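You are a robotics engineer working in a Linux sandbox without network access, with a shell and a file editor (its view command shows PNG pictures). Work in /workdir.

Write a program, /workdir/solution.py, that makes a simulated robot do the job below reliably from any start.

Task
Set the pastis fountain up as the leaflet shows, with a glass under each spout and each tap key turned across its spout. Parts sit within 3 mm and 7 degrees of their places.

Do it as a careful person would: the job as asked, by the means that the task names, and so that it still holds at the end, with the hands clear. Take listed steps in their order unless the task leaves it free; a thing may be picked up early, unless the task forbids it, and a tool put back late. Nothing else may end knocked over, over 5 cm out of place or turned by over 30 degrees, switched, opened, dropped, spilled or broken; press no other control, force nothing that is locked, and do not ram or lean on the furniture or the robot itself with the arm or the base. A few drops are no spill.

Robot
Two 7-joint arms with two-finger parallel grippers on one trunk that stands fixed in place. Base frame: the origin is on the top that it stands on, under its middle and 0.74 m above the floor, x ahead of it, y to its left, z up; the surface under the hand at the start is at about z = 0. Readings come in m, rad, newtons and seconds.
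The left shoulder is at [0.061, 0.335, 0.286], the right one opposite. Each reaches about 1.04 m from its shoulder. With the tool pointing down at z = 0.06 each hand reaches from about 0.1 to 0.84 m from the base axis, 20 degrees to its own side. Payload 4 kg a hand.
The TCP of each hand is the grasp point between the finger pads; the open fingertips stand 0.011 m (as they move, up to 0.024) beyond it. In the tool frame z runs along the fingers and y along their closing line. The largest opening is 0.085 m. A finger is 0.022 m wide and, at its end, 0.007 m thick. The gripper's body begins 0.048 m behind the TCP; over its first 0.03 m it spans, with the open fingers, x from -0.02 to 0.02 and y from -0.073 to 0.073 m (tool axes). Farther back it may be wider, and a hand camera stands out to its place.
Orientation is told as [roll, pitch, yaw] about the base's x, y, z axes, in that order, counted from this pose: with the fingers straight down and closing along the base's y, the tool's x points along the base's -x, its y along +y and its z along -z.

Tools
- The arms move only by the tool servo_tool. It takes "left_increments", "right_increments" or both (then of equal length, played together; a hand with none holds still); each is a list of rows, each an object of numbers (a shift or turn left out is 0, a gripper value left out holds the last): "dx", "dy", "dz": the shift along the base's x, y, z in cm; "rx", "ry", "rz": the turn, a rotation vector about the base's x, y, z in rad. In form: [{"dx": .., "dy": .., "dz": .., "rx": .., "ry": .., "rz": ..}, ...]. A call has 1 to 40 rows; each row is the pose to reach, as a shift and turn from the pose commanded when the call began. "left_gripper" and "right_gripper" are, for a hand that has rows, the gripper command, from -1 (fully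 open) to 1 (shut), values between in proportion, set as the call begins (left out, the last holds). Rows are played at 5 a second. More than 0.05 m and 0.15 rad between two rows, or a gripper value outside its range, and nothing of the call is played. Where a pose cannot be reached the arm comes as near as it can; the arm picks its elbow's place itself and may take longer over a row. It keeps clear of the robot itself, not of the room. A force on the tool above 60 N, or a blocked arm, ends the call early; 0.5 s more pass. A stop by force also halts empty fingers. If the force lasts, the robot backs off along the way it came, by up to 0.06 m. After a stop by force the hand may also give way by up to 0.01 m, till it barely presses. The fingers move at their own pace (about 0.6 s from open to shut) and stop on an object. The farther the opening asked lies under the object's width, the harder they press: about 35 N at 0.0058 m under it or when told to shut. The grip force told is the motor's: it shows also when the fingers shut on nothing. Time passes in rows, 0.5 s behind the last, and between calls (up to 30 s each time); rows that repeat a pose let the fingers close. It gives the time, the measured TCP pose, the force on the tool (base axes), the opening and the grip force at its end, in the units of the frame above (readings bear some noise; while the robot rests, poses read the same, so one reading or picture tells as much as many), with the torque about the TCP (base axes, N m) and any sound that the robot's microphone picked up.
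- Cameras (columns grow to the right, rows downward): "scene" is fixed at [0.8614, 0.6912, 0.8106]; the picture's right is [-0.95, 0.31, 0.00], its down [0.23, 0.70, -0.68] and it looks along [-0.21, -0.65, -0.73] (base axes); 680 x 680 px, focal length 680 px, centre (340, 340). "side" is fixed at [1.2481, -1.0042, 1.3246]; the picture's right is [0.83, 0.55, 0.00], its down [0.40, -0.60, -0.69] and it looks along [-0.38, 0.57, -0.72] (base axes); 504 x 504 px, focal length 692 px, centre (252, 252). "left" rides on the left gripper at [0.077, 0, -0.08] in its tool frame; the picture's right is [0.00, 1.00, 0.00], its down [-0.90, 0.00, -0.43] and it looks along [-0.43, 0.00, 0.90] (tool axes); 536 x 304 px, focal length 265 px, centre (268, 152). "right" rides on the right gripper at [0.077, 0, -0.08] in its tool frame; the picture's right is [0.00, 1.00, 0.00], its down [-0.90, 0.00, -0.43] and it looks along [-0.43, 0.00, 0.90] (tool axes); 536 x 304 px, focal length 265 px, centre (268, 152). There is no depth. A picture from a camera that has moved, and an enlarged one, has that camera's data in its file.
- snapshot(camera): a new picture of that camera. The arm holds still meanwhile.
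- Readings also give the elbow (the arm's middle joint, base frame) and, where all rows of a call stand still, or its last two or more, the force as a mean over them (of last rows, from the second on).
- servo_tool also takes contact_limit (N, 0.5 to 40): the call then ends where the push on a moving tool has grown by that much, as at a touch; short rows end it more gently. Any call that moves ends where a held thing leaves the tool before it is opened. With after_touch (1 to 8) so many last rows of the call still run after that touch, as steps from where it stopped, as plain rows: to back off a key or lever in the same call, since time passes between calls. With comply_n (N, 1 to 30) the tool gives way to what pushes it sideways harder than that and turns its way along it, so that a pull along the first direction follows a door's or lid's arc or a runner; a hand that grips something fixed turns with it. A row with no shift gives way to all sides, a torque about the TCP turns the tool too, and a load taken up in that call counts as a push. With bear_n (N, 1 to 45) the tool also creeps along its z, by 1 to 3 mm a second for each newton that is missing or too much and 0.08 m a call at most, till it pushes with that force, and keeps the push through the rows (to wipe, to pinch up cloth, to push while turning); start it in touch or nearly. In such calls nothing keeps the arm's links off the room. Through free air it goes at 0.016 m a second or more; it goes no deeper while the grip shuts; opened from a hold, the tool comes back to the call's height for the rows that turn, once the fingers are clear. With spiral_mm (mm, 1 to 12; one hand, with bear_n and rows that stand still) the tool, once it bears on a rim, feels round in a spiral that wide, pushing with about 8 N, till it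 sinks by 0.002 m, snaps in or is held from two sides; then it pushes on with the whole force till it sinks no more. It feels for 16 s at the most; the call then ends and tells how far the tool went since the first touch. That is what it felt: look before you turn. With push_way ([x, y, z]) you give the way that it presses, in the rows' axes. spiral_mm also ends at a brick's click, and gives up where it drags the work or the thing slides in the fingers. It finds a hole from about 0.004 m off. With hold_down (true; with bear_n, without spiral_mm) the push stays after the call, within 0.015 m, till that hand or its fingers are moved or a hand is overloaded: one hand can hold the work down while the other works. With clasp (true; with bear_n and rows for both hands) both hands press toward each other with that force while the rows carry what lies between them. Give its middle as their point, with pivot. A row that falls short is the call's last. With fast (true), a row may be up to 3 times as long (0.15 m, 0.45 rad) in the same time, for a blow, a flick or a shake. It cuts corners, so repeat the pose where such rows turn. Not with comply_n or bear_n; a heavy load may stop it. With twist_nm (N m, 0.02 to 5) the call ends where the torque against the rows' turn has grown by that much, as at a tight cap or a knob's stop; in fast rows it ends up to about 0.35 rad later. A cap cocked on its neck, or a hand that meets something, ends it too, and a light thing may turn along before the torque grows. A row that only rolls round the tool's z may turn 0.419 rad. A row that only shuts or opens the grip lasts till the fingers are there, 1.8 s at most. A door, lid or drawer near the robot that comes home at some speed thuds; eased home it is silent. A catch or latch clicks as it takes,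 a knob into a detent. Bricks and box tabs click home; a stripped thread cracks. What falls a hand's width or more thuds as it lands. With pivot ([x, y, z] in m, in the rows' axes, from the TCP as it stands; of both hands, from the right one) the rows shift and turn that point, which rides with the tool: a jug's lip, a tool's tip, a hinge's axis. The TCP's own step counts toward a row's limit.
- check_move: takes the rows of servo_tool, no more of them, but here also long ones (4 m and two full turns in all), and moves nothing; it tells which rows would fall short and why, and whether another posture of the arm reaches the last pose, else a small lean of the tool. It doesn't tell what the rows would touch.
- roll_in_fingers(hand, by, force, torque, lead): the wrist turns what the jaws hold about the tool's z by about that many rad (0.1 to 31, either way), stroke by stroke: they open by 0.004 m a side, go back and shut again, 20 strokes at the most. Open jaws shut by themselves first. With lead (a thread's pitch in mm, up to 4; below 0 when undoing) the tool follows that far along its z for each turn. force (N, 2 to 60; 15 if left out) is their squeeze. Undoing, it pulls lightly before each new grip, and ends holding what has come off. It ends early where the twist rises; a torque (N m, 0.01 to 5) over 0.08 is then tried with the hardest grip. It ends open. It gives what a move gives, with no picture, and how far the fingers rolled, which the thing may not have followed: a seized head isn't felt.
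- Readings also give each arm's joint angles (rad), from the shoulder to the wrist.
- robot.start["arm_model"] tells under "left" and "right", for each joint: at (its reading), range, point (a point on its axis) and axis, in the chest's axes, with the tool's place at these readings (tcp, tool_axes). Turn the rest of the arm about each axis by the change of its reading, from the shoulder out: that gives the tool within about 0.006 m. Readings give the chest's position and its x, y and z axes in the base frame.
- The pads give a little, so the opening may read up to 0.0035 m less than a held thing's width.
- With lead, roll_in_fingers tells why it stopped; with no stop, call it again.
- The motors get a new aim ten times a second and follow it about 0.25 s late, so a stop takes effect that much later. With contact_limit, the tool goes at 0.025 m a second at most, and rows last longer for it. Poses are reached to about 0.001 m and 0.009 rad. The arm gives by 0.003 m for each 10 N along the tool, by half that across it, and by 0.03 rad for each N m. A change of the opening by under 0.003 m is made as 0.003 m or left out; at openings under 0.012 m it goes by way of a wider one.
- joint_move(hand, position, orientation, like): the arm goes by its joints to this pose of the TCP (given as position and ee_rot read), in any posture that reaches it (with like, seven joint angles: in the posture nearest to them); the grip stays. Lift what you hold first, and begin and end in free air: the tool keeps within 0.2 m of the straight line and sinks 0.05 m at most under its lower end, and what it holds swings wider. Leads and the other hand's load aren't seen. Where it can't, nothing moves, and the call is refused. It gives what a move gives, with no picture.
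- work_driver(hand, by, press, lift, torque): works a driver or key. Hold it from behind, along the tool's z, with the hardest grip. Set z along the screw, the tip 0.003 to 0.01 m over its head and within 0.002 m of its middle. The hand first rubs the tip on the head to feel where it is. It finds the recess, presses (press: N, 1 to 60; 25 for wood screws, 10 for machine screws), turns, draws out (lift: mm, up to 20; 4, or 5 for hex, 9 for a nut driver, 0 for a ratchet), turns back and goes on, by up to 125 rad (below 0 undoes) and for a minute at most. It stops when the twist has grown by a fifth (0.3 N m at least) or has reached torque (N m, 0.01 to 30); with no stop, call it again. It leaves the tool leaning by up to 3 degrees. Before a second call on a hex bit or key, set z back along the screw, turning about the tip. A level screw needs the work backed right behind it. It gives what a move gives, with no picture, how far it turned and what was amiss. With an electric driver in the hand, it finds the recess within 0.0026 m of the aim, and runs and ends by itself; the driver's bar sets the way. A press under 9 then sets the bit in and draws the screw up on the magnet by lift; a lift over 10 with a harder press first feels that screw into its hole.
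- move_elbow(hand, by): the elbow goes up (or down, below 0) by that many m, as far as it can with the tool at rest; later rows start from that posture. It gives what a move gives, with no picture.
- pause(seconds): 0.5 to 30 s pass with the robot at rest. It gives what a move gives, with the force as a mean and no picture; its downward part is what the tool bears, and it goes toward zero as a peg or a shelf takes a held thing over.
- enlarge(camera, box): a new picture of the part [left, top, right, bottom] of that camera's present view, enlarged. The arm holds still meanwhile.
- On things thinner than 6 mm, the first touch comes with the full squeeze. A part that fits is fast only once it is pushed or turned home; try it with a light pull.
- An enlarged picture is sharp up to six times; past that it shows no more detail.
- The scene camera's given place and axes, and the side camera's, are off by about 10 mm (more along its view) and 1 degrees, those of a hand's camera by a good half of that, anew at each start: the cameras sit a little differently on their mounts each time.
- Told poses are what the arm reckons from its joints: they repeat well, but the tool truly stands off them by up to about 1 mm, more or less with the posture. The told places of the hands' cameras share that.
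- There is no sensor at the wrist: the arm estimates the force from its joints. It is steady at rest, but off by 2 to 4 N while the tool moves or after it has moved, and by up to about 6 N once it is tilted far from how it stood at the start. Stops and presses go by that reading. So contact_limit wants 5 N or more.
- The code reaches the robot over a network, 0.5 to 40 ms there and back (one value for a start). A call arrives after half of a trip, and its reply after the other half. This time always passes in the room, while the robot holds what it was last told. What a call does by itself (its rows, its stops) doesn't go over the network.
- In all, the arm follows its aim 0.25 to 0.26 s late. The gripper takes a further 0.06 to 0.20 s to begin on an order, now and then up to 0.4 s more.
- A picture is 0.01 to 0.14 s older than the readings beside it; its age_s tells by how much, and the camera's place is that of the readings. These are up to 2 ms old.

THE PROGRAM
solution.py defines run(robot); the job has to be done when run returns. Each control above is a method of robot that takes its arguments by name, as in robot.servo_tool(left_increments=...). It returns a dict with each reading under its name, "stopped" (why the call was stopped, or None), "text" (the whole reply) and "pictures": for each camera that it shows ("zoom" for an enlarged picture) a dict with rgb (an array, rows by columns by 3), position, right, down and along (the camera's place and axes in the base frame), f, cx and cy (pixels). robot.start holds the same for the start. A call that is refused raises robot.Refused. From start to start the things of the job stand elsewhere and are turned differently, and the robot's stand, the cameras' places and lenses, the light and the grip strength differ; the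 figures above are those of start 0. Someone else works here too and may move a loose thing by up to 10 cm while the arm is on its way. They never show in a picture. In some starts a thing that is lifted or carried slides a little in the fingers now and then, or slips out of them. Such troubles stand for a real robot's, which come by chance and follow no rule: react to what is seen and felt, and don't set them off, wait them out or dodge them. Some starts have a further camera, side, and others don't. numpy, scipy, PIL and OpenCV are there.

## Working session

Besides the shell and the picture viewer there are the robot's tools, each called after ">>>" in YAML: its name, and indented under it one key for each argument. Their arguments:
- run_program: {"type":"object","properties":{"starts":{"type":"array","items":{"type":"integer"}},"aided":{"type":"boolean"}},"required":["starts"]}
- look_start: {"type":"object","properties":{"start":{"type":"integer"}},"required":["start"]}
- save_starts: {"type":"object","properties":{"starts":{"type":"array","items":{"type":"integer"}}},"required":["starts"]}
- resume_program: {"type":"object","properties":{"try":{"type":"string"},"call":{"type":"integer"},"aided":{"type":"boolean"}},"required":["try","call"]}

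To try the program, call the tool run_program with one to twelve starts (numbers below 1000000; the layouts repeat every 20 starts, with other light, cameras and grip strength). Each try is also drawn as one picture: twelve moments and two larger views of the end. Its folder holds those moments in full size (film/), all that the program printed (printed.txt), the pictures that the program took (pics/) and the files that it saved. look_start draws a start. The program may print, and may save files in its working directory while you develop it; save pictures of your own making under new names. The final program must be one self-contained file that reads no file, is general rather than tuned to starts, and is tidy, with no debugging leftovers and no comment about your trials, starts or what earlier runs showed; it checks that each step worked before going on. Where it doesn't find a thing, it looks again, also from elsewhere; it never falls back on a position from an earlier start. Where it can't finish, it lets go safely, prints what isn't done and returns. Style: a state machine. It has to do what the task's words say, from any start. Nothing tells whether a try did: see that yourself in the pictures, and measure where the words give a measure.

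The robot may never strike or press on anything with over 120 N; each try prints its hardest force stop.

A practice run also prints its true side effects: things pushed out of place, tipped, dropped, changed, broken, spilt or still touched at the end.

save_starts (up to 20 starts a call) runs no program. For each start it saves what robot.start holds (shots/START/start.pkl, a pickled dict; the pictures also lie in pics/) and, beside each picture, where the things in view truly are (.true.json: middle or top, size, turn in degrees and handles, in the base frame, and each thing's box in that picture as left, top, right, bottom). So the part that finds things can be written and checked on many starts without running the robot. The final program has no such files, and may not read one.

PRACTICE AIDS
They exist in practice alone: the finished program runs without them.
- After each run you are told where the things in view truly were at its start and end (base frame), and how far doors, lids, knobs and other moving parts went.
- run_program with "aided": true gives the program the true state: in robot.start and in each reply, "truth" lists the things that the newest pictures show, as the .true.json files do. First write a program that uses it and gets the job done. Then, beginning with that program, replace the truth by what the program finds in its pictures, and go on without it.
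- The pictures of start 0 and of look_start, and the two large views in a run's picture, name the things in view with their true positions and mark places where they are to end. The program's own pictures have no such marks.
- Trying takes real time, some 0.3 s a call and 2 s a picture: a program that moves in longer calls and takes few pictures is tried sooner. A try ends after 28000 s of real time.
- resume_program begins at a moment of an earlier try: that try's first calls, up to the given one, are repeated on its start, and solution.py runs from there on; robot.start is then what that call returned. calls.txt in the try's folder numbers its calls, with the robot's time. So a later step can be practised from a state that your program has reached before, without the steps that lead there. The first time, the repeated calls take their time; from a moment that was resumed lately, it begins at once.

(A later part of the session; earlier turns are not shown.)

```bash
cd /workdir; wc -l src/*.py; cat src/50_job.py
```

```text
   14 src/00_head.py
  248 src/10_geom.py
  228 src/20_parts.py
  308 src/30_vision.py
  214 src/40_hand.py
  627 src/50_job.py
   50 src/90_dev.py
   25 src/91_drop.py
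 1714 total


# ---------------------------------------------------------------- the job

CLEARANCE = 0.02
STRAY = 0.1  # how far someone may move a loose part
SURE = 0.7
MOST_SETBACKS = 16
WORK_AREA = np.array([0.55, 0.0, 0.0]), 0.32
SIDE = 0.29


class Job:
    """The state machine. Each state is a method that returns the next state, or None at the end."""

    def __init__(self, robot):
        self.robot = robot
        self.hands = [Hand(robot, "left"), Hand(robot, "right")]
        self.places = leaflet()
        self.fitted, self.loose, self.holders = {}, [], []
        self.foot_seen_by = {}
        self.hand, self.place, self.part, self.lost = self.hands[0], None, None, None
        self.resume, self.in_doubt = self.get_ready, False
        self.setbacks, self.setbacks_at_grasp = 0, 0

    def run(self):
        state = self.get_ready
        while state:
            try:
                state = state()
            except (Trouble, self.robot.Refused) as trouble:
                print(f"{state.__name__}: {trouble}")
                self.setbacks += 1
                state = self.recover if self.setbacks < MOST_SETBACKS + 8 else None
        left = [place.kind.name for place in self.places if place not in self.fitted]
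        print("Not done: " + ", ".join(left) if left else "The fountain is set up.")

    # what is known of the table

    @property
    def foot(self):
        return self.fitted[self.places[0]]

    def parts(self, but=None):
        return [part for part in (*self.fitted.values(), *self.loose) if part is not but]

    def missing(self, kind):
        return sum(place.kind is kind for place in self.places) > sum(part.kind is kind for part in self.parts())

    def open_places(self):
        """The empty places, but for those that the crown or the globe has put out of reach."""
        first = max(self.places.index(place) for place in self.fitted if place.kind in (FOOT, CROWN, GLOBE))
        return [place for place in self.places[first:] if place not in self.fitted]

    def hand_for(self, point):
        return self.hands[int(point[1] < self.foot.pose.p[1])]

    def other(self, hand):
        return self.hands[self.hands[0] is hand]

    def seat(self, place):
        """Where a place's part belongs, from where the part under it is."""
        base = self.fitted[place.base].pose
        if place.kind in (STEM, CROWN):
            base = upright(base.p, self.foot.pose.yaw)
        return base @ place.seat

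    def target(self, place):
        """The seat, shifted within its play toward where it is meant to be over the foot."""
        seat = self.seat(place)
        off = ((self.foot_seen_by[self.hand] @ place.on_foot).p - seat.p) * [1, 1, 0]
        return seat.shifted(unit(off) * min(np.linalg.norm(off), 0.45 * MM))

    # ways through the room

    def clear_height(self, hand, start, end, stray=0.0):
        """The least height of the TCP at which the hand and its load pass over everything on a way,
        even if the loose parts are that far from where they were seen."""
        def top_within(radius):
            way, top = (end - start)[:2], BOARD
            for part in self.parts():
                corners = part.corners
                along = np.clip((corners - start)[:, :2] @ way / (way @ way + 1e-9), 0, 1)
                off = np.linalg.norm((corners - start)[:, :2] - along[:, None] * way, axis=1)
                top = max(top, corners[off < radius + stray * (part in self.loose), 2].max(initial=BOARD))
            return top

        below, radius = 0.025, hand.width / 2 + 0.02
        if hand.load:
            below = max(below, hand.load.corners[:, 2].max())
            radius = max(radius, np.linalg.norm(hand.load.corners[:, :2], axis=1).max())
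        return CLEARANCE + max(top_within(radius + 0.025) + below, top_within(0.125))

    def cross(self, hand, goal, opening=None):
        """Up, across and down to a pose."""
        self.hand, start = hand, pointing_down(hand.aim.p, hand.aim.yaw)
        height = self.clear_height(hand, start.p, goal.p, STRAY)
        corners = [hand.within_reach(pose.raised(max(0, height - pose.p[2]))) for pose in (start, goal)]
        hand.go(*corners, goal, opening=opening)

    def park(self, hand):
        if apart(hand.aim, hand.rest) > 0.01:
            self.cross(hand, hand.rest)

    def travel(self, hand, goal, opening=None):
        """Crosses to a pose, with the other hand out of the way."""
        self.park(self.other(hand))
        self.cross(hand, goal, opening)

    def look_out(self, hand, point, yaw, height, slant):
        """Takes the TCP to that height, where the camera sees a point at a slant from straight down."""
        pose = pointing_down([*point[:2], height], hand.sign * yaw)
        back = (pose.apply(hand.lens.p)[2] - point[2]) * np.tan(slant) - hand.lens.p[0]
        pose = hand.within_reach(pose.shifted(pose.R[:, 0] * back))
        pose.p[2] = max(height, self.clear_height(hand, pose.p, pose.p))
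        self.travel(hand, hand.within_reach(pose), FULL_OPENING)

    def free_pose(self, hand, part):
        """Where a hand can set the part that it holds down on its board, far from all else and with room for
        the fingers. A lying part is laid with room at its first waist, too; any other is stood upright."""
        def crowding(laid):
            cramps = [self.cramp(hand, laid, laid.pose @ hand.load.pose.inverse())]
            if laid.lies:
                again = Part(laid.kind, laid.pose, laid.kind.waists[0])
                cramps.append(self.cramp(hand, again, self.best_grip(hand, again)))
            return max(-things.query(laid.corners[::5, :2])[0].min() / 2, *cramps)

        things = KDTree(np.vstack([other.corners for other in self.parts()] + self.holders)[:, :2])
        points = self.foot.pose.p + [0, hand.sign * SIDE, BOARD] + grid(0.08, 0.02)
        points = points[np.argsort(-things.query(points[:, :2])[0])[:12]]
        rest = part.pose if part.lies else Pose()
        turned = [Part(part.kind, Pose(R=turn_z(k * QUARTER / 2) @ rest.R)) for k in range(8)]
        return min((Part(part.kind, each.pose.shifted(point - each.bottom), part.waist)
                    for point in points for each in turned), key=crowding).pose

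    def tool_yaws(self, hand, kind, yaw):
        """The yaws of the tool that suit a part turned by that yaw, the handiest first."""
        period = kind.period or np.pi / 8
        yaws = wrap(yaw if kind.period else 0, period) + period * np.arange(-10, 11)
        yaws = [y for y in yaws if -0.25 < hand.sign * y < np.pi + 0.25]
        return sorted(yaws, key=lambda y: abs(hand.sign * y - 1.0))

    # getting to know the table

    def get_ready(self):
        for hand in self.hands:
            self.hand = hand
            if hand.wound and self.setbacks < 3:
                hand.unwind((0.46, 0.56, 0.38)[self.setbacks])
        self.resume = self.find_foot
        return self.find_foot

    def views_of_table(self):
        for hand in self.hands if not self.setbacks else ():
            yield View(self.robot.start["pictures"][hand.side])
        for hand in self.hands:
            self.look_out(hand, WORK_AREA[0], 0.5 * (self.setbacks % 3), 0.33, 0.2)
            yield hand.look_around()

    def find_foot(self):
        for view in self.views_of_table():
            for score, foot in search(FOOT, [view], *WORK_AREA, most=3)[:1]:
                self.note("foot", score)
                if score > SURE:
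                    self.fitted[self.places[0]] = foot
                    return self.calibrate
        raise Trouble("the foot is not found")

    def calibrate(self):
        """Finds how each hand's camera sits on its mount, from views all round the foot."""
        for hand in self.hands:
            views, poses = [], []
            for yaw, aside in ((0.0, 0.12), (0.0, -0.02), (1.5, 0.0), (3.0, 0.0)):
                self.look_out(hand, self.foot.pose.p + [0, hand.sign * aside, 0], yaw, 0.2, 0.35)
                view = hand.look_near(self.foot.pose.p, 0.135)
                pose = search(FOOT, [view], self.foot.pose.p, 0.04, most=1)[0][1].pose
                pose = upright(pose.p, self.foot.pose.yaw + wrap(pose.yaw - self.foot.pose.yaw, QUARTER))
                for reach in (6 * MM, 3 * MM):
                    pose = fit(FOOT.shape, pose, [view], [0.01] * 3 + [0.03] * 3, reach)
                self.seen("calibrate", FOOT, pose, view, likeness(Part(FOOT, pose), [view]))
                if likeness(Part(FOOT, pose), [view]) < SURE:
                    raise Trouble("the foot is not where it was")
                views.append(view)
                poses.append(pose)
            mount, foot, misfit = solve_mount(views, poses)
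            self.note("mount", misfit)
            if misfit > 1.5 * MM:
                raise Trouble("the views of the foot do not agree")
            hand.mount, self.foot.pose, self.foot_seen_by[hand] = mount, foot, foot
        self.resume = self.choose
        return self.survey

    def examine(self, part):
        """Takes a close look at a resting part and corrects its pose. Tells whether it is there."""
        view, others = self.hand.look(part), self.parts(but=part)
        part.pose = refine(part, [view], others)
        self.seen("examine", part.kind, part.pose, view, likeness(part, [view], others), others)
        return likeness(part, [view], others) > SURE

    def study(self, part):
        """Finds how a part that may have fallen rests, from close by on two sides. Gives its likeness."""
        hand, views, others = self.hand_for(part.middle), [], self.parts()
        for yaw in np.array([1.7, 0.1]) + 0.5 * (self.setbacks % 3):
            self.look_out(hand, part.middle, yaw, part.corners[:, 2].max() + 0.1, 0.35)
            views.append(hand.look(part))
        part.pose = refine_fallen(part, views, others)
        self.seen("study", part.kind, part.pose, views, likeness(part, views, others), others)
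        return likeness(part, views, others) * has_colour(part, views)

    def views_over(self, centre, half):
        """Two views of a square, from high up on two sides."""
        hand, views = self.hand_for(centre), []
        for yaw in np.array([0.0, 1.5]) + 0.5 * (self.setbacks % 3):
            self.look_out(hand, centre, yaw, 0.30, 0.3)
            views.append(hand.look_near(centre, half))
        return views

    def neighbours(self, part, over=0.0):
        """The loose parts that rise over a height and that someone could have moved beside this one."""
        return [other for other in self.loose if other is not part
                and apart(other.pose, part.pose) < 0.18 + STRAY and other.corners[:, 2].max() > over]

    def in_sight(self, parts):
        """Whether the hand's camera shows these parts where they were."""
        views = [self.hand.look_around()] if parts else []
        return all(likeness(part, views, self.parts(but=part), 0.4) > 0.55 for part in parts)

    def take_stock(self, part):
        """Looks from high up whether the neighbours of a part have been moved, and notes where to."""
        views = self.views_over(part.middle, 0.2)
        self.surveyed(part.middle, views)
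        for near in self.neighbours(part):
            others = self.parts(but=near)
            stayed = likeness(near, views, others, 0.4)
            finds = search(near.kind, views, near.middle, STRAY + 0.02, others, 3, 0.4) if stayed < 0.55 else []
            self.note("follow", near.kind.name, near.pose.p, stayed, [(round(s, 2), f.pose.p) for s, f in finds[:1]])
            if finds and finds[0][0] > max(0.65, stayed + 0.2):
                near.pose = finds[0][1].pose

    def scout(self, kinds, centre, half, fallen=False):
        """Searches a square for missing parts. Gives the likely finds, the best first."""
        views, finds = self.views_over(centre, half), []
        self.surveyed(centre, views)
        for kind in filter(self.missing, kinds):
            finds += search(kind, views, centre, half, self.parts(), 8 if kind in (GLASS, KEY) else 4, fallen=fallen)
        return [part for score, part in sorted(finds, key=lambda find: -find[0]) if score > 0.45]

    def is_new(self, part):
        return self.missing(part.kind) and not any(part.overlaps(other) for other in self.parts())

    def survey(self):
        """Looks over each hand's side of the foot for the loose parts."""
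        for hand in self.hands:
            for part in self.scout(LOOSE_KINDS, self.foot.pose.p + [0, hand.sign * SIDE, 0], 0.2):
                if self.is_new(part) and self.examine(part):
                    self.loose.append(part)
        self.holders = [part.pose.p * [1, 1, 0] + spots(12, 30) for part in self.loose if part.kind in (KEY, SEAL)]
        return self.choose

    def find_on_seat(self, kind):
        """The part, if it was lost over a place of its kind and has dropped into it."""
        places = [place for place in self.open_places() if place.kind is kind and place.base in self.fitted]
        for seat in map(self.seat, places):
            for part in Part(kind, seat), Part(kind, seat.raised(0.6 * kind.depth)):
                if self.lost and apart(self.lost, seat) < 0.05 and self.study(part) > SURE:
                    return part
        return None

    def find_on_table(self, kind):
        """The part, sought first where it was lost and then all over the table."""
        squares = [(self.foot.pose.p + [0, aside, 0], 0.2) for aside in (SIDE, -SIDE, 0)]
        if self.lost:
            squares.insert(0, (self.lost.p * [1, 1, 0], 0.14))
        best, found = SURE, None
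        for centre, half in squares:
            for part in self.scout([kind], centre, half, fallen=True)[:4] if not found else ():
                score = self.study(part) if best < 0.9 else 0
                if score > best and self.is_new(part):
                    best, found = score, part
        return found

    def hunt(self):
        """Looks for the first part that is missing."""
        kind = next(filter(self.missing, LOOSE_KINDS))
        part = self.find_on_seat(kind) or self.find_on_table(kind)
        if not part:
            self.setbacks += 3
            raise Trouble(f"the {kind.name} is not found")
        self.loose.append(part)
        self.lost = None
        return self.choose

    # taking a part

    def choose(self):
        """Takes the next step of the leaflet; of like parts, the one nearest to a place of its kind."""
        empty = self.open_places()
        if self.in_doubt or not empty:
            return self.inspect
        if any(map(self.missing, LOOSE_KINDS)):
            return self.hunt
        pairs = [(place, part) for place in empty for part in self.loose if place.kind is part.kind is empty[0].kind]
< truncated lines 313-348 >
        def cramp(waist):
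            part.waist = waist
            return max(self.cramp(hand, part, self.best_grip(hand, part)), -2 * MM)
        return sorted(part.kind.waists, key=cramp)[(part.tries - 1) % len(part.kind.waists)]

    def in_the_way(self, hand, part):
        """The loose parts that leave the hand no room at this one, and that can be stood elsewhere."""
        grip = self.best_grip(hand, part)
        return (other for other in self.neighbours(part) if other.kind.stands == BOARD
                and other.tries < part.tries and room(grip.local(other.corners), part.opening) < 0)

    def go_over(self, hand, part):
        """Takes the hand over a part, higher than anything that may have been moved there. Gives the grip."""
        if part.lies:
            part.waist = self.best_waist(hand, part)
        grip = self.best_grip(hand, part)
        above = grip.raised(max(self.clear_height(hand, grip.p, grip.p, STRAY) - grip.p[2], 0.05))
        self.travel(hand, hand.within_reach(above), part.opening)
        return grip

    def approach(self):
        """Goes over the part and makes sure of its neighbours; one that is in the way is taken first.
        For a part near the middle, the hands take turns at further tries."""
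        part = self.part
        hand = self.hand_for(part.middle + [0, (0, 0.08, -0.08)[part.tries % 3], 0])
        part.tries += 1
        grip = self.go_over(hand, part)
        if part.tries > 1 or not self.in_sight(self.neighbours(part, grip.p[2] + 0.02)):
            self.take_stock(part)
            self.go_over(hand, part)
        self.part = next(self.in_the_way(hand, part), part) if part.tries % 2 else part
        self.note("approach", part.kind.name, self.part.kind.name, self.part is part)
        return self.descend if self.part is part else self.approach

    def descend(self):
        """Comes down over the part, until two looks in a row show it in one place."""
        hand, part, kind = self.hand, self.part, self.part.kind
        for look in range(5):
            before = part.pose
            if not self.examine(part):
                self.loose.remove(part)
                self.lost = before
                raise Trouble(f"the {kind.name} is not where it was")
            if look and apart(before, part.pose) < 1.5 * MM:
                return self.grasp
            grip = self.best_grip(hand, part)
            hover = grip.backed(part.corners[:, 2].max() + 0.012 + fingertip(part.width) - grip.p[2])
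            hand.go(hand.within_reach(hover.raised(hand.aim.p[2] - hover.p[2])))
            if hand.feel(hover):
                raise Trouble(f"the hand met something on its way to the {kind.name}")
        raise Trouble(f"the {kind.name} does not stand still")

    def grasp(self):
        hand, part = self.hand, self.part
        hand.take(part, most_like(hand.aim, self.grips(hand, part)))
        self.loose.remove(part)
        self.setbacks_at_grasp, part.tries = self.setbacks, 0
        if not (part.lies or part.leans):
            hand.load.pose = self.measure_load(lifted=False)
        if not part.leans:
            hand.go(hand.aim.raised(0.025))
        return self.move_on

    def move_on(self):
        part = self.part
        if part.leans:
            return self.let_hang
        if part.kind is not self.place.kind or part.lies and part.waist is not part.kind.waists[0]:
            return self.put_back
        return self.hand_over if part.lies else self.carry

    def let_hang(self):
        """Lifts a part that was leaning, and finds how far it has swung between the pads.
        The hand goes over the part's middle, so that it swings on the spot and not into its neighbours."""
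        hand = self.hand
        over = pointing_down([*self.part.middle[:2], hand.aim.p[2] + 0.03], hand.aim.yaw)
        hand.go(over, over.raised(0.015))
        pads, view, kind = hand.pose.apply(UP * (fingertip(hand.width) - 4 * MM)), hand.look_around(), hand.held.kind
        poses = [hand.load_pose.turned(hand.pose.R[:, 1] * angle, pads) for angle in np.arange(-0.8, 0.8, 0.03)]
        shifts = np.array(box(np.arange(-6, 7), [0], np.arange(-6, 7))) * MM @ hand.pose.R.T
        hand.load.pose = hand.pose.inverse() @ sweep(kind.shape, poses, shifts, [view], MM, (), 0.3)
        self.seen("hang", kind, hand.load_pose, view, likeness(Part(kind, hand.load_pose), [view], (), 0.3))
        return self.put_back

    def hand_over(self):
        """Passes a part that was lying to the other hand, which takes it by its top. Each hand leans halfway."""
        giver, taker, part = self.hand, self.other(self.hand), self.part
        spot = self.foot.pose.p + [-0.04, giver.sign * 0.17, 0]
        level = pointing_down(spot, giver.sign * 3 * QUARTER).raised(self.clear_height(giver, spot, spot) + 0.04)
        self.travel(giver, level)
        giver.go(level.turned(-giver.load_pose.lean / 2, level.p))
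        offered = Part(part.kind, giver.load_pose)
        grip = most_like(pointing_down(spot, np.pi), self.top_grips(taker, offered))
        self.cross(taker, grip.backed(0.08), part.kind.opening)
        taker.go(grip.backed(0.035))
        taker.take(offered, grip)
        giver.let_go(part.opening)
        part.pose = self.free_pose(taker, Part(part.kind, Pose()))
        self.in_doubt = True
        giver.go(giver.aim.backed(0.1))
        taker.go(taker.within_reach(pointing_down(taker.aim.backed(0.05).p, taker.aim.yaw)))
        taker.load.pose = self.measure_load(lifted=part.kind is not KEY)
        return self.carry

    def measure_load(self, lifted=True, least=0.3):
        """How the load sits in the fingers now."""
        hand, kind = self.hand, self.hand.held.kind
        view = hand.look(hand.held)
        score, pose = refine_held(hand.held, view, hand.pose, lifted)
        self.seen("load", kind, pose, view, score, (), hand.load_pose)
        if lifted and score < least:
            raise Trouble(f"the {kind.name} is not seen in the fingers")
        if lifted and score > 0.9 and kind in (STEM, GLASS, CROWN):
            hand.middle[1] = np.clip(hand.pose.local(pose.apply(UP * kind.pinch))[1], -2 * MM, 2 * MM)
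        return hand.pose.inverse() @ pose

    # fitting it

    def tool_for(self, seat):
        """The tool pose that puts the load on a seat, at the yaw nearest to the tool's present one."""
        hand, kind = self.hand, self.hand.load.kind
        now = (hand.aim @ hand.load.pose).yaw
        yaw = now - wrap(now - seat.yaw, kind.period) if kind.period else now
        return upright(seat.p, yaw) @ hand.load.pose.inverse()

    def carry(self):
        """Brings the load beside its place, so that the place shows."""
        hand, kind = self.hand, self.place.kind
        seat = self.seat(self.place)
        beside = pointing_down(seat.p, self.tool_yaws(hand, kind, seat.yaw)[0])
        beside = beside.shifted(-beside.R[:, 0] * kind.stand_off)
        beside.p[2] = self.clear_height(hand, beside.p, seat.p)
        self.travel(hand, beside)
        return self.sight

    def sight(self):
        """Measures the part on which the load is to sit."""
        hand, base = self.hand, self.fitted[self.place.base]
        others = self.parts(but=base)
        view = hand.past_load(hand.look_near(self.seat(self.place).p + UP * self.place.kind.depth / 2, 0.05))
        slack = standing(3 * MM, 0.01 if base.kind.period else 1e-4)
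        found = Part(base.kind, fit(base.kind.shape, base.pose, [view], slack, 4 * MM, others))
        self.seen("sight", base.kind, found.pose, view, likeness(found, [view], others, 0.02), others, base.pose)
        if likeness(found, [view], others, 0.02) < 0.8:
            self.follow_fountain()
            raise Trouble(f"the {base.kind.name} is not where it was")
        base.pose = found.pose
        if base is self.foot:
            self.foot_seen_by[hand] = base.pose
        return self.line_up

    def follow_fountain(self):
        """Looks whether the foot has been moved with all that is on it, or the part under the load alone."""
        hand, base = self.hand, self.fitted[self.place.base]
        view, before = hand.past_load(hand.look_around()), self.foot.pose
        for score, foot in search(FOOT, [view], before.p, 0.12, most=3, least=0.3)[:1]:
            if score > 0.6:
                move = upright(foot.pose.p, before.yaw + wrap(foot.pose.yaw - before.yaw, QUARTER)) @ before.inverse()
                for part in self.fitted.values():
                    part.pose = move @ part.pose
                self.foot_seen_by = {seer: move @ pose for seer, pose in self.foot_seen_by.items()}
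        found = Part(base.kind, refine(base, [view], self.parts(but=base), 0.3))
        if likeness(found, [view], self.parts(but=base), 0.3) > 0.6:
            base.pose = found.pose

    def line_up(self):
        """Holds the load just over the mouth of its place."""
        hand, kind = self.hand, self.place.kind
        mouth = self.target(self.place).raised(kind.depth + 2 * MM)
        above = self.tool_for(mouth.raised(0.013))
        hand.go(above.raised(max(0, hand.aim.p[2] - above.p[2])), above)
        hand.load.pose = self.measure_load()
        if hand.feel(self.tool_for(mouth), 3 * MM):
            raise Trouble(f"the {kind.name} met something over its place")
        for _ in range(8):
            miss = (hand.load_pose.p - mouth.p) * [1, 1, 0]
            if np.linalg.norm(miss) < kind.play:
                break
            hand.play([hand.aim.shifted(-0.6 * miss)] * 2)
        if np.linalg.norm(self.measure_load(least=0.1).p - hand.load.pose.p) > 2 * MM:
            raise Trouble(f"the {kind.name} slid in the fingers")
        return self.insert

    def gap(self):
        """How far the load is over the height at which it is let go."""
        return self.hand.load_pose.p[2] - self.seat(self.place).p[2] - self.place.kind.drop

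    def insert(self):
        """Lowers the load to its seat. A squashed ring need only enter: it slides home as it springs back."""
        hand, kind = self.hand, self.place.kind
        hand.feel(hand.aim.raised(-self.gap()), 1.5 * MM)
        self.note("insert", (hand.load_pose.p - self.target(self.place).p) / MM)
        if self.gap() > 3 * MM and kind in (STEM, CROWN):
            hand.play([hand.aim] * 3, bear_n=8, spiral_mm=4)
            self.note("spiral", (hand.load_pose.p - self.target(self.place).p) / MM)
        if self.gap() > (kind.depth - kind.drop - 2 * MM if kind.give else 3 * MM):
            raise Trouble(f"the {kind.name} does not go in")
        return self.release

    def release(self):
        hand, kind = self.hand, self.place.kind
        self.fitted[self.place] = Part(kind, self.seat(self.place))
        hand.let_go(kind.opening)
        hand.go(hand.aim.raised(kind.shape.height - kind.pinch + 0.025))
        return self.verify

    # checking

    def check(self, place, leeway):
        """Takes a close look at a fitted part. If it is off its seat, it counts as loose or lost again."""
        part, seat = self.fitted[place], self.seat(place)
        kind, others, view = part.kind, self.parts(but=part), self.hand.look(part)
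        spin, lift = 0.05 if kind.period else 1e-4, 0.2 * MM if kind is KEY else 2 * MM
        if kind is KEY:
            part.pose = seat
        found = Part(kind, fit(kind.shape, part.pose, [view], [2 * MM, 2 * MM, lift, 0.02, 0.02, spin], 3 * MM, others))
        score = likeness(found, [view], others, 0.3)
        self.seen("check", kind, found.pose, view, score, others, seat)
        if (score > 0.55 and np.linalg.norm(found.pose.p - seat.p) < leeway
                and angle_between(seat, found.pose) < min(0.1, 5 * MM / kind.shape.radius)):
            part.pose = fit(kind.shape, part.pose, [view], standing(2 * MM, spin), 3 * MM, others)
            return
        del self.fitted[place]
        poses = [found.pose.turned(UP * yaw, found.pose.p) for yaw in np.arange(0, kind.period or 0.01, 0.05)]
        part.pose = sweep(kind.shape, poses, grid(2 * MM, 0.5 * MM), [view], 0.4 * MM, others, 0.3)
        self.loose.append(part)
        raise Trouble(f"the {kind.name} is not on its seat")

    def verify(self):
        """Checks the part just fitted; and all of them, if the next part will put some out of reach."""
        self.check(self.place, 2.8 * MM)
        self.in_doubt |= any(place.kind in (CROWN, GLOBE) for place in self.open_places()[:1])
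        return self.choose

    def inspect(self):
        """Checks from both sides the fitted parts that a knock would shift."""
        places = [place for place in self.places
                  if place.kind in (GLASS, CROWN, KEY, LID) and place in self.fitted and place.base in self.fitted]
        for hand in self.hands if places else ():
            self.look_out(hand, self.foot.pose.p + [0, hand.sign * 0.15, 0.1], 0.0, 0.32, 0.25)
            for place in places:
                if place.kind in (CROWN, LID) or self.hand_for(self.seat(place).p) is hand:
                    self.check(place, 5 * MM)
        self.in_doubt = False
        return self.choose if self.open_places() else self.finish

    # setbacks, and the end

    def recover(self):
        """Gets the hand clear of things, and goes back to the start of the step."""
        hand = self.hand
        self.debug_recover()
        if self.part and apart(hand.pose, self.foot.pose) < 0.15:
            self.in_doubt = True
        if hand.load and not hand.holds:
            self.lost, hand.load = hand.pose, None
        if self.part and not hand.load:
            hand.set_fingers(max(hand.width, self.part.opening))
        if hand.aim.p[2] < self.clear_height(hand, hand.aim.p, hand.aim.p) + 0.04:
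            hand.go(hand.within_reach(hand.aim.backed(0.04)))
        self.hand = self.other(hand) if self.other(hand).load else hand
        if not self.hand.load:
            return self.resume if self.setbacks < MOST_SETBACKS else self.finish
        if self.setbacks >= min(self.setbacks_at_grasp + 3, MOST_SETBACKS):
            return self.put_back
        return self.move_on

    def put_back(self):
        """Sets the load down: where it stood, or in the open if it was lying, leaning or in the way."""
        hand, part = self.hand, self.part
        self.setbacks += 1
        if part.lies or part.leans or part.kind is not self.place.kind:
            part.pose = self.free_pose(hand, part)
        down = (part.pose @ hand.load.pose.inverse()).raised(part.kind.drop)
        if self.setbacks < MOST_SETBACKS + 4:
            self.travel(hand, down.raised(0.03))
        hand.feel(hand.aim.raised(down.p[2] - hand.aim.p[2]))
        hand.let_go(part.opening)
        self.loose.append(part)
        hand.go(hand.within_reach(hand.aim.backed(0.05)))
        return self.choose if self.setbacks < MOST_SETBACKS else self.finish

    def finish(self):
        for hand in self.hands:
            self.park(hand)


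def run(robot):
    Job(robot).run()
```

```bash
cd /workdir; cat src/00_head.py src/20_parts.py
```

```text
"""Sets the pastis fountain up as its leaflet shows: stem, four glasses, crown, four tap keys turned across
their spouts, seal, globe, strainer and lid.

Each part has a simple model of its shape, whose edges are laid on the pictures of the hands' cameras. That
finds the parts on the table, tells how one sits in the fingers and where its place is, and checks it once
it is fitted. The class Job is the state machine; its usual round for one part is

    choose - approach - descend - grasp - move_on - carry - sight - line_up - insert - release - verify.

A step that goes wrong leads to recover. A part that has fallen or been moved is looked for again (hunt).
One that lies on its side is stood up by passing it from hand to hand (hand_over); one that leans is lifted,
set down upright and taken anew (let_hang, put_back). One that is in the hand's way is set aside (put_back).
"""



# ---------------------------------------------------------------- the fountain's parts

TABLE, BOARD, MARBLE = 0.0, 12 * MM, 16 * MM
QUARTER = np.pi / 2
DIAGONALS = [turn_z(QUARTER * (k + 0.5)) for k in range(4)]


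def rod(start, end, radius):
    along = unit(end - start)
    across = unit(np.cross(along, [0.3, 0.7, 0.1]))
    length = np.linalg.norm(end - start)
    return Turned([(0, 0), (radius, 0), (radius, length), (0, length)],
                  Pose(start * MM, np.c_[across, np.cross(along, across), along]))


def foot_shape():
    ring = [(20.4, 16, 1), (23.9, 16, 1), (23.9, 20.6), (21.4, 20.6)]
    return Shape(Turned([(0, 0), (114, 0), (114, 13.4), (112.4, 16), (0, 16)], spacing=4),
                 Turned([(0, 16), (27.9, 16, 1), (26.8, 19.5), (0, 19.5)]),
                 Block(box((-5.5, 5.5), (-5.5, 5.5), (19.5, 42.3))),
                 *(Turned(ring, Pose(R[:, 0] * 80 * MM)) for R in DIAGONALS))


def stem_shape():
    return Shape(Turned([(0, 0), (22, 0, 1), (22, 3.4), (14.1, 24.7), (7.9, 30.2), (12, 39.2), (12.9, 40.2),
                         (12, 41.2), (12, 55), (12.9, 56), (12, 57), (7.1, 76.6), (14, 85.6), (14, 88.7, 1),
                         (0, 88.7)]),
                 Block(box((-5.4, 5.4), (-5.4, 5.4), (88.7, 102)), spacing=1.0))


def glass_shape():
    return Shape(Turned([(0, 0), (18.4, 0), (19.1, 1.5), (19, 10), (21.8, 33.7, 1), (21.95, 35.1, 1),
                         (25.9, 74, 1), (24, 74, 1), (16.85, 11.8, 1), (0, 11.8)], clear=True))


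def crown_shape():
    bodies = [Turned([(0, 0), (16.6, 0), (19, 3.3), (19, 15.2), (21, 22.2), (21, 25, 1), (9, 25), (9, 42),
                      (7, 46, 1), (0, 46)])]
    tap = [(0, 6), (8.95, 6), (8.95, 24, 1), (6.6, 24, 1), (5, 21), (5, 8), (0, 8)]
    for out in (R[:, 0] for R in DIAGONALS):
        bodies += [Turned(tap, Pose(out * 60 * MM)),
                   rod(out * 17 + UP * 14, out * 53 + UP * 14, 3.7),
                   rod(out * 67 + UP * 14, out * 75.7 + UP * 13, 2.9),
                   rod(out * 77.9 + UP * 11.5, out * 80.1 + UP * 5, 2.9)]
    return Shape(*bodies)


def key_shape():
    wing = [(5, 2.9, 18.6), (13, 2.9, 28.5), (11.8, 2.9, 34.6), (10.6, 2.2, 36.9)]
    return Shape(Turned([(0, 0), (3.4, 0), (4.7, 2.6), (4.7, 16), (7.9, 16), (7.9, 17.7), (0, 19.5)], spacing=1.1),
                 Block([q for x, y, z in wing for q in box((-x, x), (-y, y), (z,))], creases=False, spacing=1.0))


def seal_shape():
    return Shape(Turned([(9.95, 0, 1), (21, 0, 1), (21, 5, 1), (9.95, 5, 1)]))


def globe_shape():
    slopes = np.linspace(-np.arccos(22.5 / 54.9), np.arccos(28 / 54.9), 17)
    belly = list(zip(54.9 * np.cos(slopes), 56.5 + 44.5 * np.sin(slopes)))
    return Shape(Turned([(9.55, 0), (22.5, 0), (22.5, 16, 1), (9.55, 16, 1)]),
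                 Turned([(0, 16), *belly, (28, 110, 1), (25, 110, 1), (25, 95), (0, 95)], clear=True))


def strainer_shape():
    return Shape(Turned([(0, 0), (21, 0), (24.35, 5.5), (24.35, 28), (28.5, 28), (28.5, 30), (27, 30), (27, 41, 1),
                         (25, 41, 1), (25, 30), (22.4, 30), (22.4, 3.3), (0, 3.3)]))


def lid_shape():
    return Shape(Turned([(0, 0), (22.3, 0), (24.15, 3.1), (24.15, 8), (29, 8), (29, 9), (20.2, 16), (4, 19.3),
                         (4, 23.2), (7.9, 24.2), (7.9, 32.5), (5.9, 35), (0, 35)]))


def is_brass(r, g, b):
    return b < 0.6 * g < 0.6 * r


def is_black(r, g, b):
    return max(r, g, b) < 90


def is_red(r, g, b):
    return r > 1.5 * max(g, b)


def is_steel(r, g, b):
    return b > 0.45 * r and b > 0.58 * g


def spots(radius, height):
    return np.array([turn_z(k * QUARTER / 2) @ [radius, 0, height] for k in range(8)]) * MM


def waists(*sizes):
    """Grips on a lying part, from their place on its axis and their width in mm, and their turn in quarters.
    Each comes both ways round. Only the first leaves the part's top free for the other hand."""
    return tuple((z * MM, width * MM, (quarters + flip) * QUARTER) for z, width, quarters in sizes for flip in (0, 2))


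@dataclass(eq=False)
class Kind:
    """A kind of part: how it looks, and how it is gripped and fitted. Lengths are in m."""

    name: str
    shape: Shape
    period: float = 0.0     # the turn after which it looks the same; 0 if it is round
    colour: tuple = ()      # a test of red, green and blue, and the spots where it holds
    plain: float = 0.7      # how well its edges agree with a picture of it, as a rule
    stands: float = BOARD   # the height of its underside where it is laid out
    width: float = 0.0      # across the fingers
    give: float = 0.0       # how far it may squash between them
    opening: float = 0.0    # of the fingers before and after the grip
    pinch: float = 0.0      # height of the fingertips over its underside
    ahead: float = 0.0      # how far it is held toward the hand's camera, so that more of it shows
    depth: float = 0.0      # how far it sinks from the mouth of its place to its seat
    play: float = 0.6 * MM  # how far it may be off its line as it enters
    stand_off: float = 0.0  # how far aside it is held so that its place shows
    drop: float = 0.0       # how far over its seat it is let go
    tilts: tuple = ()       # at which it may come to rest after a fall, in rad
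    waists: tuple = ()      # where it can be gripped when it lies


FOOT = Kind("foot", foot_shape(), QUARTER, plain=0.85, stands=TABLE)
STEM = Kind("stem", stem_shape(), QUARTER, (is_brass, spots(6, 60)), 0.7,
            width=0.0121, opening=0.030, pinch=0.091, depth=0.0225, play=0.45 * MM, stand_off=0.035,
            tilts=(0.15, 1.665), waists=waists((48, 25.8, 0), (87, 28, 0), (8, 44, 0)))
GLASS = Kind("glass", glass_shape(), 0, (), 0.6,
             width=0.0515, opening=0.070, pinch=0.057, depth=0.005, play=0.8 * MM, stand_off=0.045,
             tilts=(0.15, 1.477), waists=waists((20, 43, 0), (60, 51, 0)))
CROWN = Kind("crown", crown_shape(), QUARTER, (is_brass, spots(14, 22)), 0.65,
             width=0.0415, opening=0.060, pinch=0.009, depth=0.0137, play=0.45 * MM, stand_off=0.035)
KEY = Kind("tap key", key_shape(), np.pi, (is_black, spots(0.5, 30)), 0.7, stands=0.014,
           width=0.0059, opening=0.026, pinch=0.022, ahead=0.002, depth=0.016, stand_off=0.015, drop=2.5 * MM,
           tilts=(1.344, 1.815), waists=waists((2, 9.4, 0), (28, 26, 0), (18.5, 36.8, 1)))
SEAL = Kind("seal", seal_shape(), 0, (is_red, spots(15.5, 4)), 0.85, stands=0.022,
            width=0.0408, give=0.005, opening=0.058, pinch=-0.002, depth=0.021, stand_off=0.035, drop=2.5 * MM,
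            tilts=(0.3, 0.55))
GLOBE = Kind("globe", globe_shape(), 0, (), 0.65,
             width=0.0573, opening=0.075, pinch=0.097, depth=0.016, stand_off=0.080,
             tilts=(0.15, 0.66, 0.94, 1.22))
STRAINER = Kind("strainer", strainer_shape(), 0, (is_steel, spots(12, 25)), 0.8,
                width=0.0573, opening=0.072, pinch=0.0315, depth=0.028, stand_off=0.050,
                tilts=(0.2, 1.39), waists=waists((10, 48.7, 0), (20, 43, 1)))
LID = Kind("lid", lid_shape(), 0, (is_brass, spots(21, 13)), 0.75,
           width=0.0161, opening=0.035, pinch=0.022, depth=0.008, stand_off=0.050, drop=0.3 * MM,
           tilts=(0.25, 2.3), waists=waists((8.5, 58, 0)))
LOOSE_KINDS = (STEM, GLASS, CROWN, KEY, SEAL, GLOBE, STRAINER, LID)


@dataclass(eq=False)
class Place:
    """Where a part belongs: on which earlier place, and how it sits in that part's frame."""

    kind: Kind
    base: "Place"
    seat: Pose

    @property
    def on_foot(self):
        return self.base.on_foot @ self.seat if self.base else self.seat


def leaflet():
    """The places in the order of the leaflet's steps."""
    foot = Place(FOOT, None, Pose())
    stem = Place(STEM, foot, Pose(UP * 19.7 * MM))
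    glasses = [Place(GLASS, foot, Pose(R @ [80 * MM, 0, 16 * MM])) for R in DIAGONALS]
    crown = Place(CROWN, stem, Pose(UP * 88.3 * MM))
    keys = [Place(KEY, crown, Pose(R @ [60 * MM, 0, 8 * MM], R @ turn_z(QUARTER))) for R in DIAGONALS]
    seal = Place(SEAL, crown, Pose(UP * 25 * MM))
    globe = Place(GLOBE, crown, Pose(UP * 30 * MM))
    strainer = Place(STRAINER, globe, Pose(UP * 82 * MM))
    lid = Place(LID, strainer, Pose(UP * 33 * MM))
    return [foot, stem, *glasses, crown, *keys, seal, globe, strainer, lid]


@dataclass(eq=False)
class Part:
    """A part as it was last seen."""

    kind: Kind
    pose: Pose
    waist: tuple = ()       # where it is to be gripped if it lies
    tries: int = 0          # how often the fingers have come for it since they last held it

    @property
    def corners(self):
        return self.pose.apply(self.kind.shape.corners)

    @property
    def middle(self):
        return self.pose.apply(self.kind.shape.middle)

    @property
    def bottom(self):
        return np.array([*self.middle[:2], self.corners[:, 2].min()])

    @property
    def heading(self):
        """The way that its top points, seen from above."""
        return np.arctan2(self.pose.R[1, 2], self.pose.R[0, 2])

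    @property
    def lies(self):
        return bool(self.kind.waists) and self.pose.tilt > 1.1

    @property
    def leans(self):
        """Whether it is a round part that rests at a slant."""
        return not self.kind.period and not self.lies and self.pose.tilt > 0.25

    @property
    def width(self):
        return self.waist[1] if self.waist and self.lies else self.kind.width

    @property
    def opening(self):
        return max(self.kind.opening, self.width + 0.014)

    def overlaps(self, other):
        """Whether the two would fill the same room."""
        mine, theirs = self.kind.shape, other.kind.shape
        if np.linalg.norm((self.middle - other.middle)[:2]) < 0.6 * (mine.core + theirs.core):
            return self.corners[:, 2].min() < other.pose.apply(theirs.bodies[0].corners)[:, 2].max() - 3 * MM
        return False
```

```bash
cd /workdir; cat src/40_hand.py
```

```text
# ---------------------------------------------------------------- moving

FULL_OPENING = 0.085
GENTLE, TOUCH, FIRM = 3.5, 6.0, 12.0
POSTURE = np.array([-0.4, 0.5, -0.9, 1.5, 0.4, 1.4, 2.4])


class Trouble(Exception):
    """A step did not go as it should."""


def fingertip(width):
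    """How far the fingertips stand beyond the TCP at that opening."""
    swing = (width / 2 - 0.005) / 0.057
    return 0.024 - 0.0526 * (1 - np.sqrt(1 - swing ** 2))


def finger_blocks(width):
    """The corners, in the tool frame, of three convex pieces for each finger."""
    tip, half = fingertip(width) / MM, width / 2 / MM
    pieces = [box((-11, 11), (half, half + 8), (tip - 39, tip - 0.5)),
              box((-9, 9), (half + 6, half + 16), (tip - 45, tip - 6)),
              box((-20, 20), (half + 1, half + 22), (tip - 38,)) + box((-20, 20), (5, 74), (-50,))]
    return [np.array(piece) * [MM, side * MM, MM] for piece in pieces for side in (-1, 1)]


def room(points, opening):
    """How far the nearest of these points, in the tool frame, lies from the hand or from its way up."""
    half = opening / 2
    pieces = np.array([(0, 0.011, half + 0.016, fingertip(opening)), (0, 0.02, half + 0.035, -0.02),
                       (0, 0.04, 0.075, -0.045), (0.077, 0.025, 0.045, -0.06)])[:, :, None]
    middle, depth, breadth, bottom = pieces.transpose(1, 0, 2)
    x, y, z = points.T
    return np.max([np.abs(x - middle) - depth, np.abs(y) - breadth, z - bottom], axis=0).min()


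def pointing_down(position, yaw):
    return Pose(position, turn_z(yaw) @ TOOL_DOWN)


class Hand:
    """One arm with its gripper and camera."""

    def __init__(self, robot, side):
        self.robot, self.side = robot, side
        self.sign = 1 if side == "left" else -1
        self.take_readings(robot.start)
        self.aim = self.pose
        self.load, self.load_width = None, 0.0
        self.mount = Pose()         # of the camera, against its told place
        self.middle = np.zeros(3)   # between the fingers, in the tool frame, as that camera sees it
        self.camera = View(robot.start["pictures"][side])
        self.lens = self.pose.inverse() @ self.camera.told
        model = robot.start["arm_model"][side]
        joints = np.array(model["point"])
        self.shoulder = joints[1] + robot.start["chest position"]
        self.wrist = -UP * np.linalg.norm(joints[5] - model["tcp"])
        self.reach = np.linalg.norm(joints[3] - joints[1]) + np.linalg.norm(joints[5] - joints[3]) - 0.008
        self.rest = pointing_down(self.shoulder + [0.42, self.sign * 0.08, 0.03], self.sign * 0.8)

    def take_readings(self, reply):
        position, angles, self.width, self.squeeze, self.joints = (
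            reply[f"{self.side}_{name}"] for name in ("position", "ee_rot", "width", "grasp_force", "joint angles"))
        self.pose = Pose(position, Rotation.from_euler("xyz", angles).as_matrix() @ TOOL_DOWN)

    @property
    def holds(self):
        return self.width > self.load_width - 3 * MM and self.squeeze > 2

    @property
    def load_pose(self):
        return self.pose @ self.load.pose

    @property
    def held(self):
        """The load where it is now, in the shape that the fingers have given it."""
        kind = self.load.kind
        if kind.give:
            share = min(1, (self.width + MM) / (2 * kind.shape.radius))
            kind = replace(kind, shape=kind.shape.squashed(self.load.pose.R[1], share))
        return Part(kind, self.load_pose)

    def yaw_of(self, pose):
        """The tool's yaw, counted within this wrist's range."""
        return self.sign * POSTURE[6] + wrap(pose.yaw - self.sign * POSTURE[6], 2 * np.pi)

    def reaches(self, pose):
        """Whether the arm is long enough for a pose, and its wrist can bend and turn that far."""
        arm = pose.apply(self.wrist) - self.shoulder
        stretch = np.linalg.norm(arm) / self.reach
        bend = np.arccos(unit(arm) @ pose.R[:, 2]) - 0.7 * np.arccos(min(stretch, 1))
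        return stretch < 1 and bend < 2.1 and abs(self.sign * self.yaw_of(pose) - POSTURE[6]) < 2.7

    def within_reach(self, pose):
        """The pose, drawn toward the shoulder on its level as far as is needed to reach it."""
        arm = pose.apply(self.wrist) - self.shoulder
        excess = np.linalg.norm(arm[:2]) - np.sqrt(self.reach ** 2 - arm[2] ** 2)
        return pose.shifted(-unit(arm * [1, 1, 0]) * max(0.0, excess))

    def play(self, poses, opening=None, **options):
        """Goes through the poses, one for each row. Tells why the robot stopped early, if it did."""
        steps = [np.r_[(pose.p - self.aim.p) * 100, turn_between(self.aim.R, pose.R)] for pose in poses]
        options[f"{self.side}_increments"] = [dict(zip(("dx", "dy", "dz", "rx", "ry", "rz"), map(float, step)))
                                              for step in steps]
        if opening is not None:
            options[f"{self.side}_gripper"] = float(np.clip(1 - 2 * opening / FULL_OPENING, -1, 1))
        reply = self.robot.servo_tool(**options)
        self.take_readings(reply)
        exact = not reply["stopped"] and "bear_n" not in options and np.linalg.norm(self.pose.p - poses[-1].p) < 4 * MM
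        self.aim = blend(poses[-1], self.pose, 0.25) if exact else self.pose
        if self.load and not self.holds:
            raise Trouble(f"the {self.load.kind.name} has left the fingers")
        return reply["stopped"]

    def line(self, start, goal, stride):
        """Rows from one pose to another that begin and end gently."""
        spin = self.yaw_of(goal) - self.yaw_of(start)
        unspun = Pose(goal.p, turn_z(-spin) @ goal.R)
        rows = max(np.linalg.norm(goal.p - start.p) / stride,
                   (abs(spin) + np.linalg.norm(turn_between(start.R, unspun.R))) / 0.11)
        shares = np.linspace(0, 1, int(np.ceil(1.3 * rows + 1e-6)) + 1)[1:]
        poses = []
        for share in shares - 0.3 * np.sin(2 * np.pi * shares) / (2 * np.pi):
            pose = blend(start, unspun, share)
            poses.append(Pose(pose.p, turn_z(spin * share) @ pose.R))
        return poses

    def go(self, *goals, opening=None):
        """Moves through free air by way of these poses, and comes to rest."""
        poses = [self.aim]
        for goal in goals:
            if np.linalg.norm(goal.p - poses[-1].p) > 0.5 * MM or angle_between(goal, poses[-1]) > 0.01:
                poses += self.line(poses[-1], goal, 0.025 if self.load else 0.04)
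        poses = poses[1:] + [goals[-1]]
        for first in range(0, len(poses), 24):
            stopped = self.play(poses[first:first + 24], opening)
            if stopped or np.linalg.norm(self.pose.p - poses[:first + 24][-1].p) > 5 * MM:
                raise Trouble(f"the {self.side} hand did not get there: {stopped or 'out of reach'}")

    def feel(self, goal, stride=4 * MM):
        """Moves slowly to a pose; tells whether it touched something on the way."""
        poses = self.line(self.aim, goal, max(stride, np.linalg.norm(goal.p - self.aim.p) / 28))
        return bool(self.play(poses + [goal], contact_limit=TOUCH))

    def set_fingers(self, opening):
        self.play([self.aim], opening)

    def take(self, part, grip):
        """Moves to a grip and closes the fingers, which bring the part into line with them."""
        grip = grip @ Pose(-self.middle)
        if self.feel(grip):
            raise Trouble(f"the fingers met something beside the {part.kind.name}")
        for under in (4 * MM, 8 * MM):
            self.set_fingers(part.width - under)
            self.play([self.aim] * 2)
            if not -3 * MM - part.kind.give < self.width - part.width < 3 * MM:
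                raise Trouble(f"the fingers missed the {part.kind.name}")
            if self.squeeze > (GENTLE if part.kind.give else FIRM):
                break
        self.load, self.load_width = Part(part.kind, grip.inverse() @ part.pose), self.width
        self.load.pose.p[::2] = self.pose.local(part.pose.p)[::2]

    def let_go(self, opening):
        self.load = None
        self.set_fingers(opening)

    @property
    def wound(self):
        """Whether the arm, with the tool down and ahead, has its shoulder or wrist the other way round."""
        return np.abs(self.joints - POSTURE).max() > 1.4

    def unwind(self, ahead):
        """Brings the arm into its usual posture, high over the table and that far ahead of the shoulder."""
        high = pointing_down(self.shoulder + [ahead, 0, 0.14], 0.0)
        self.go(self.aim.raised(high.p[2] - self.aim.p[2]))
        self.play(self.line(self.aim, high, 0.04))
        self.take_readings(self.robot.joint_move(hand=self.side, position=high.p.tolist(),
                                                 orientation=[0, 0, 0], like=POSTURE.tolist()))
        self.aim = self.pose
        if self.wound:
            raise Trouble(f"the {self.side} arm is still wound the other way round")

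    def zoom(self, points, margin):
        """An enlarged view of some points, with a margin about them."""
        self.camera.told, self.camera.mount = self.pose @ self.lens, self.mount
        pixels, size = self.camera.project(points), np.array(self.camera.free.shape[::-1])
        half = np.ptp(pixels, axis=0) / 2 + margin * self.camera.scale(points.mean(0))
        half = np.clip(max(half / size), 1 / 12, 0.5) * size
        middle = np.clip((pixels.min(0) + pixels.max(0)) / 2, half, size - half)
        corners = [int(round(v)) for v in (*(middle - half), *(middle + half))]
        return self.view_of(self.robot.enlarge(camera=self.side, box=corners)["pictures"]["zoom"])

    def look(self, part):
        return self.zoom(part.corners, 10 * MM)

    def look_near(self, point, radius):
        return self.zoom(point[None], radius)

    def look_around(self):
        return self.view_of(self.robot.snapshot(camera=self.side)["pictures"][self.side])

    def view_of(self, picture):
        """The view in a new picture. The camera's told place on the tool shifts a little with the posture,
        and the load goes with it."""
        view = View(picture, self.mount)
        before, self.lens = self.lens, self.pose.inverse() @ view.told
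        if self.load:
            self.load.pose = self.lens @ before.inverse() @ self.load.pose
        return view.covered(self.pose.apply(block + self.middle) for block in finger_blocks(self.width))

    def past_load(self, view):
        return view.covered((self.load_pose.apply(body.corners) for body in self.load.kind.shape.bodies), 4 * MM)
```

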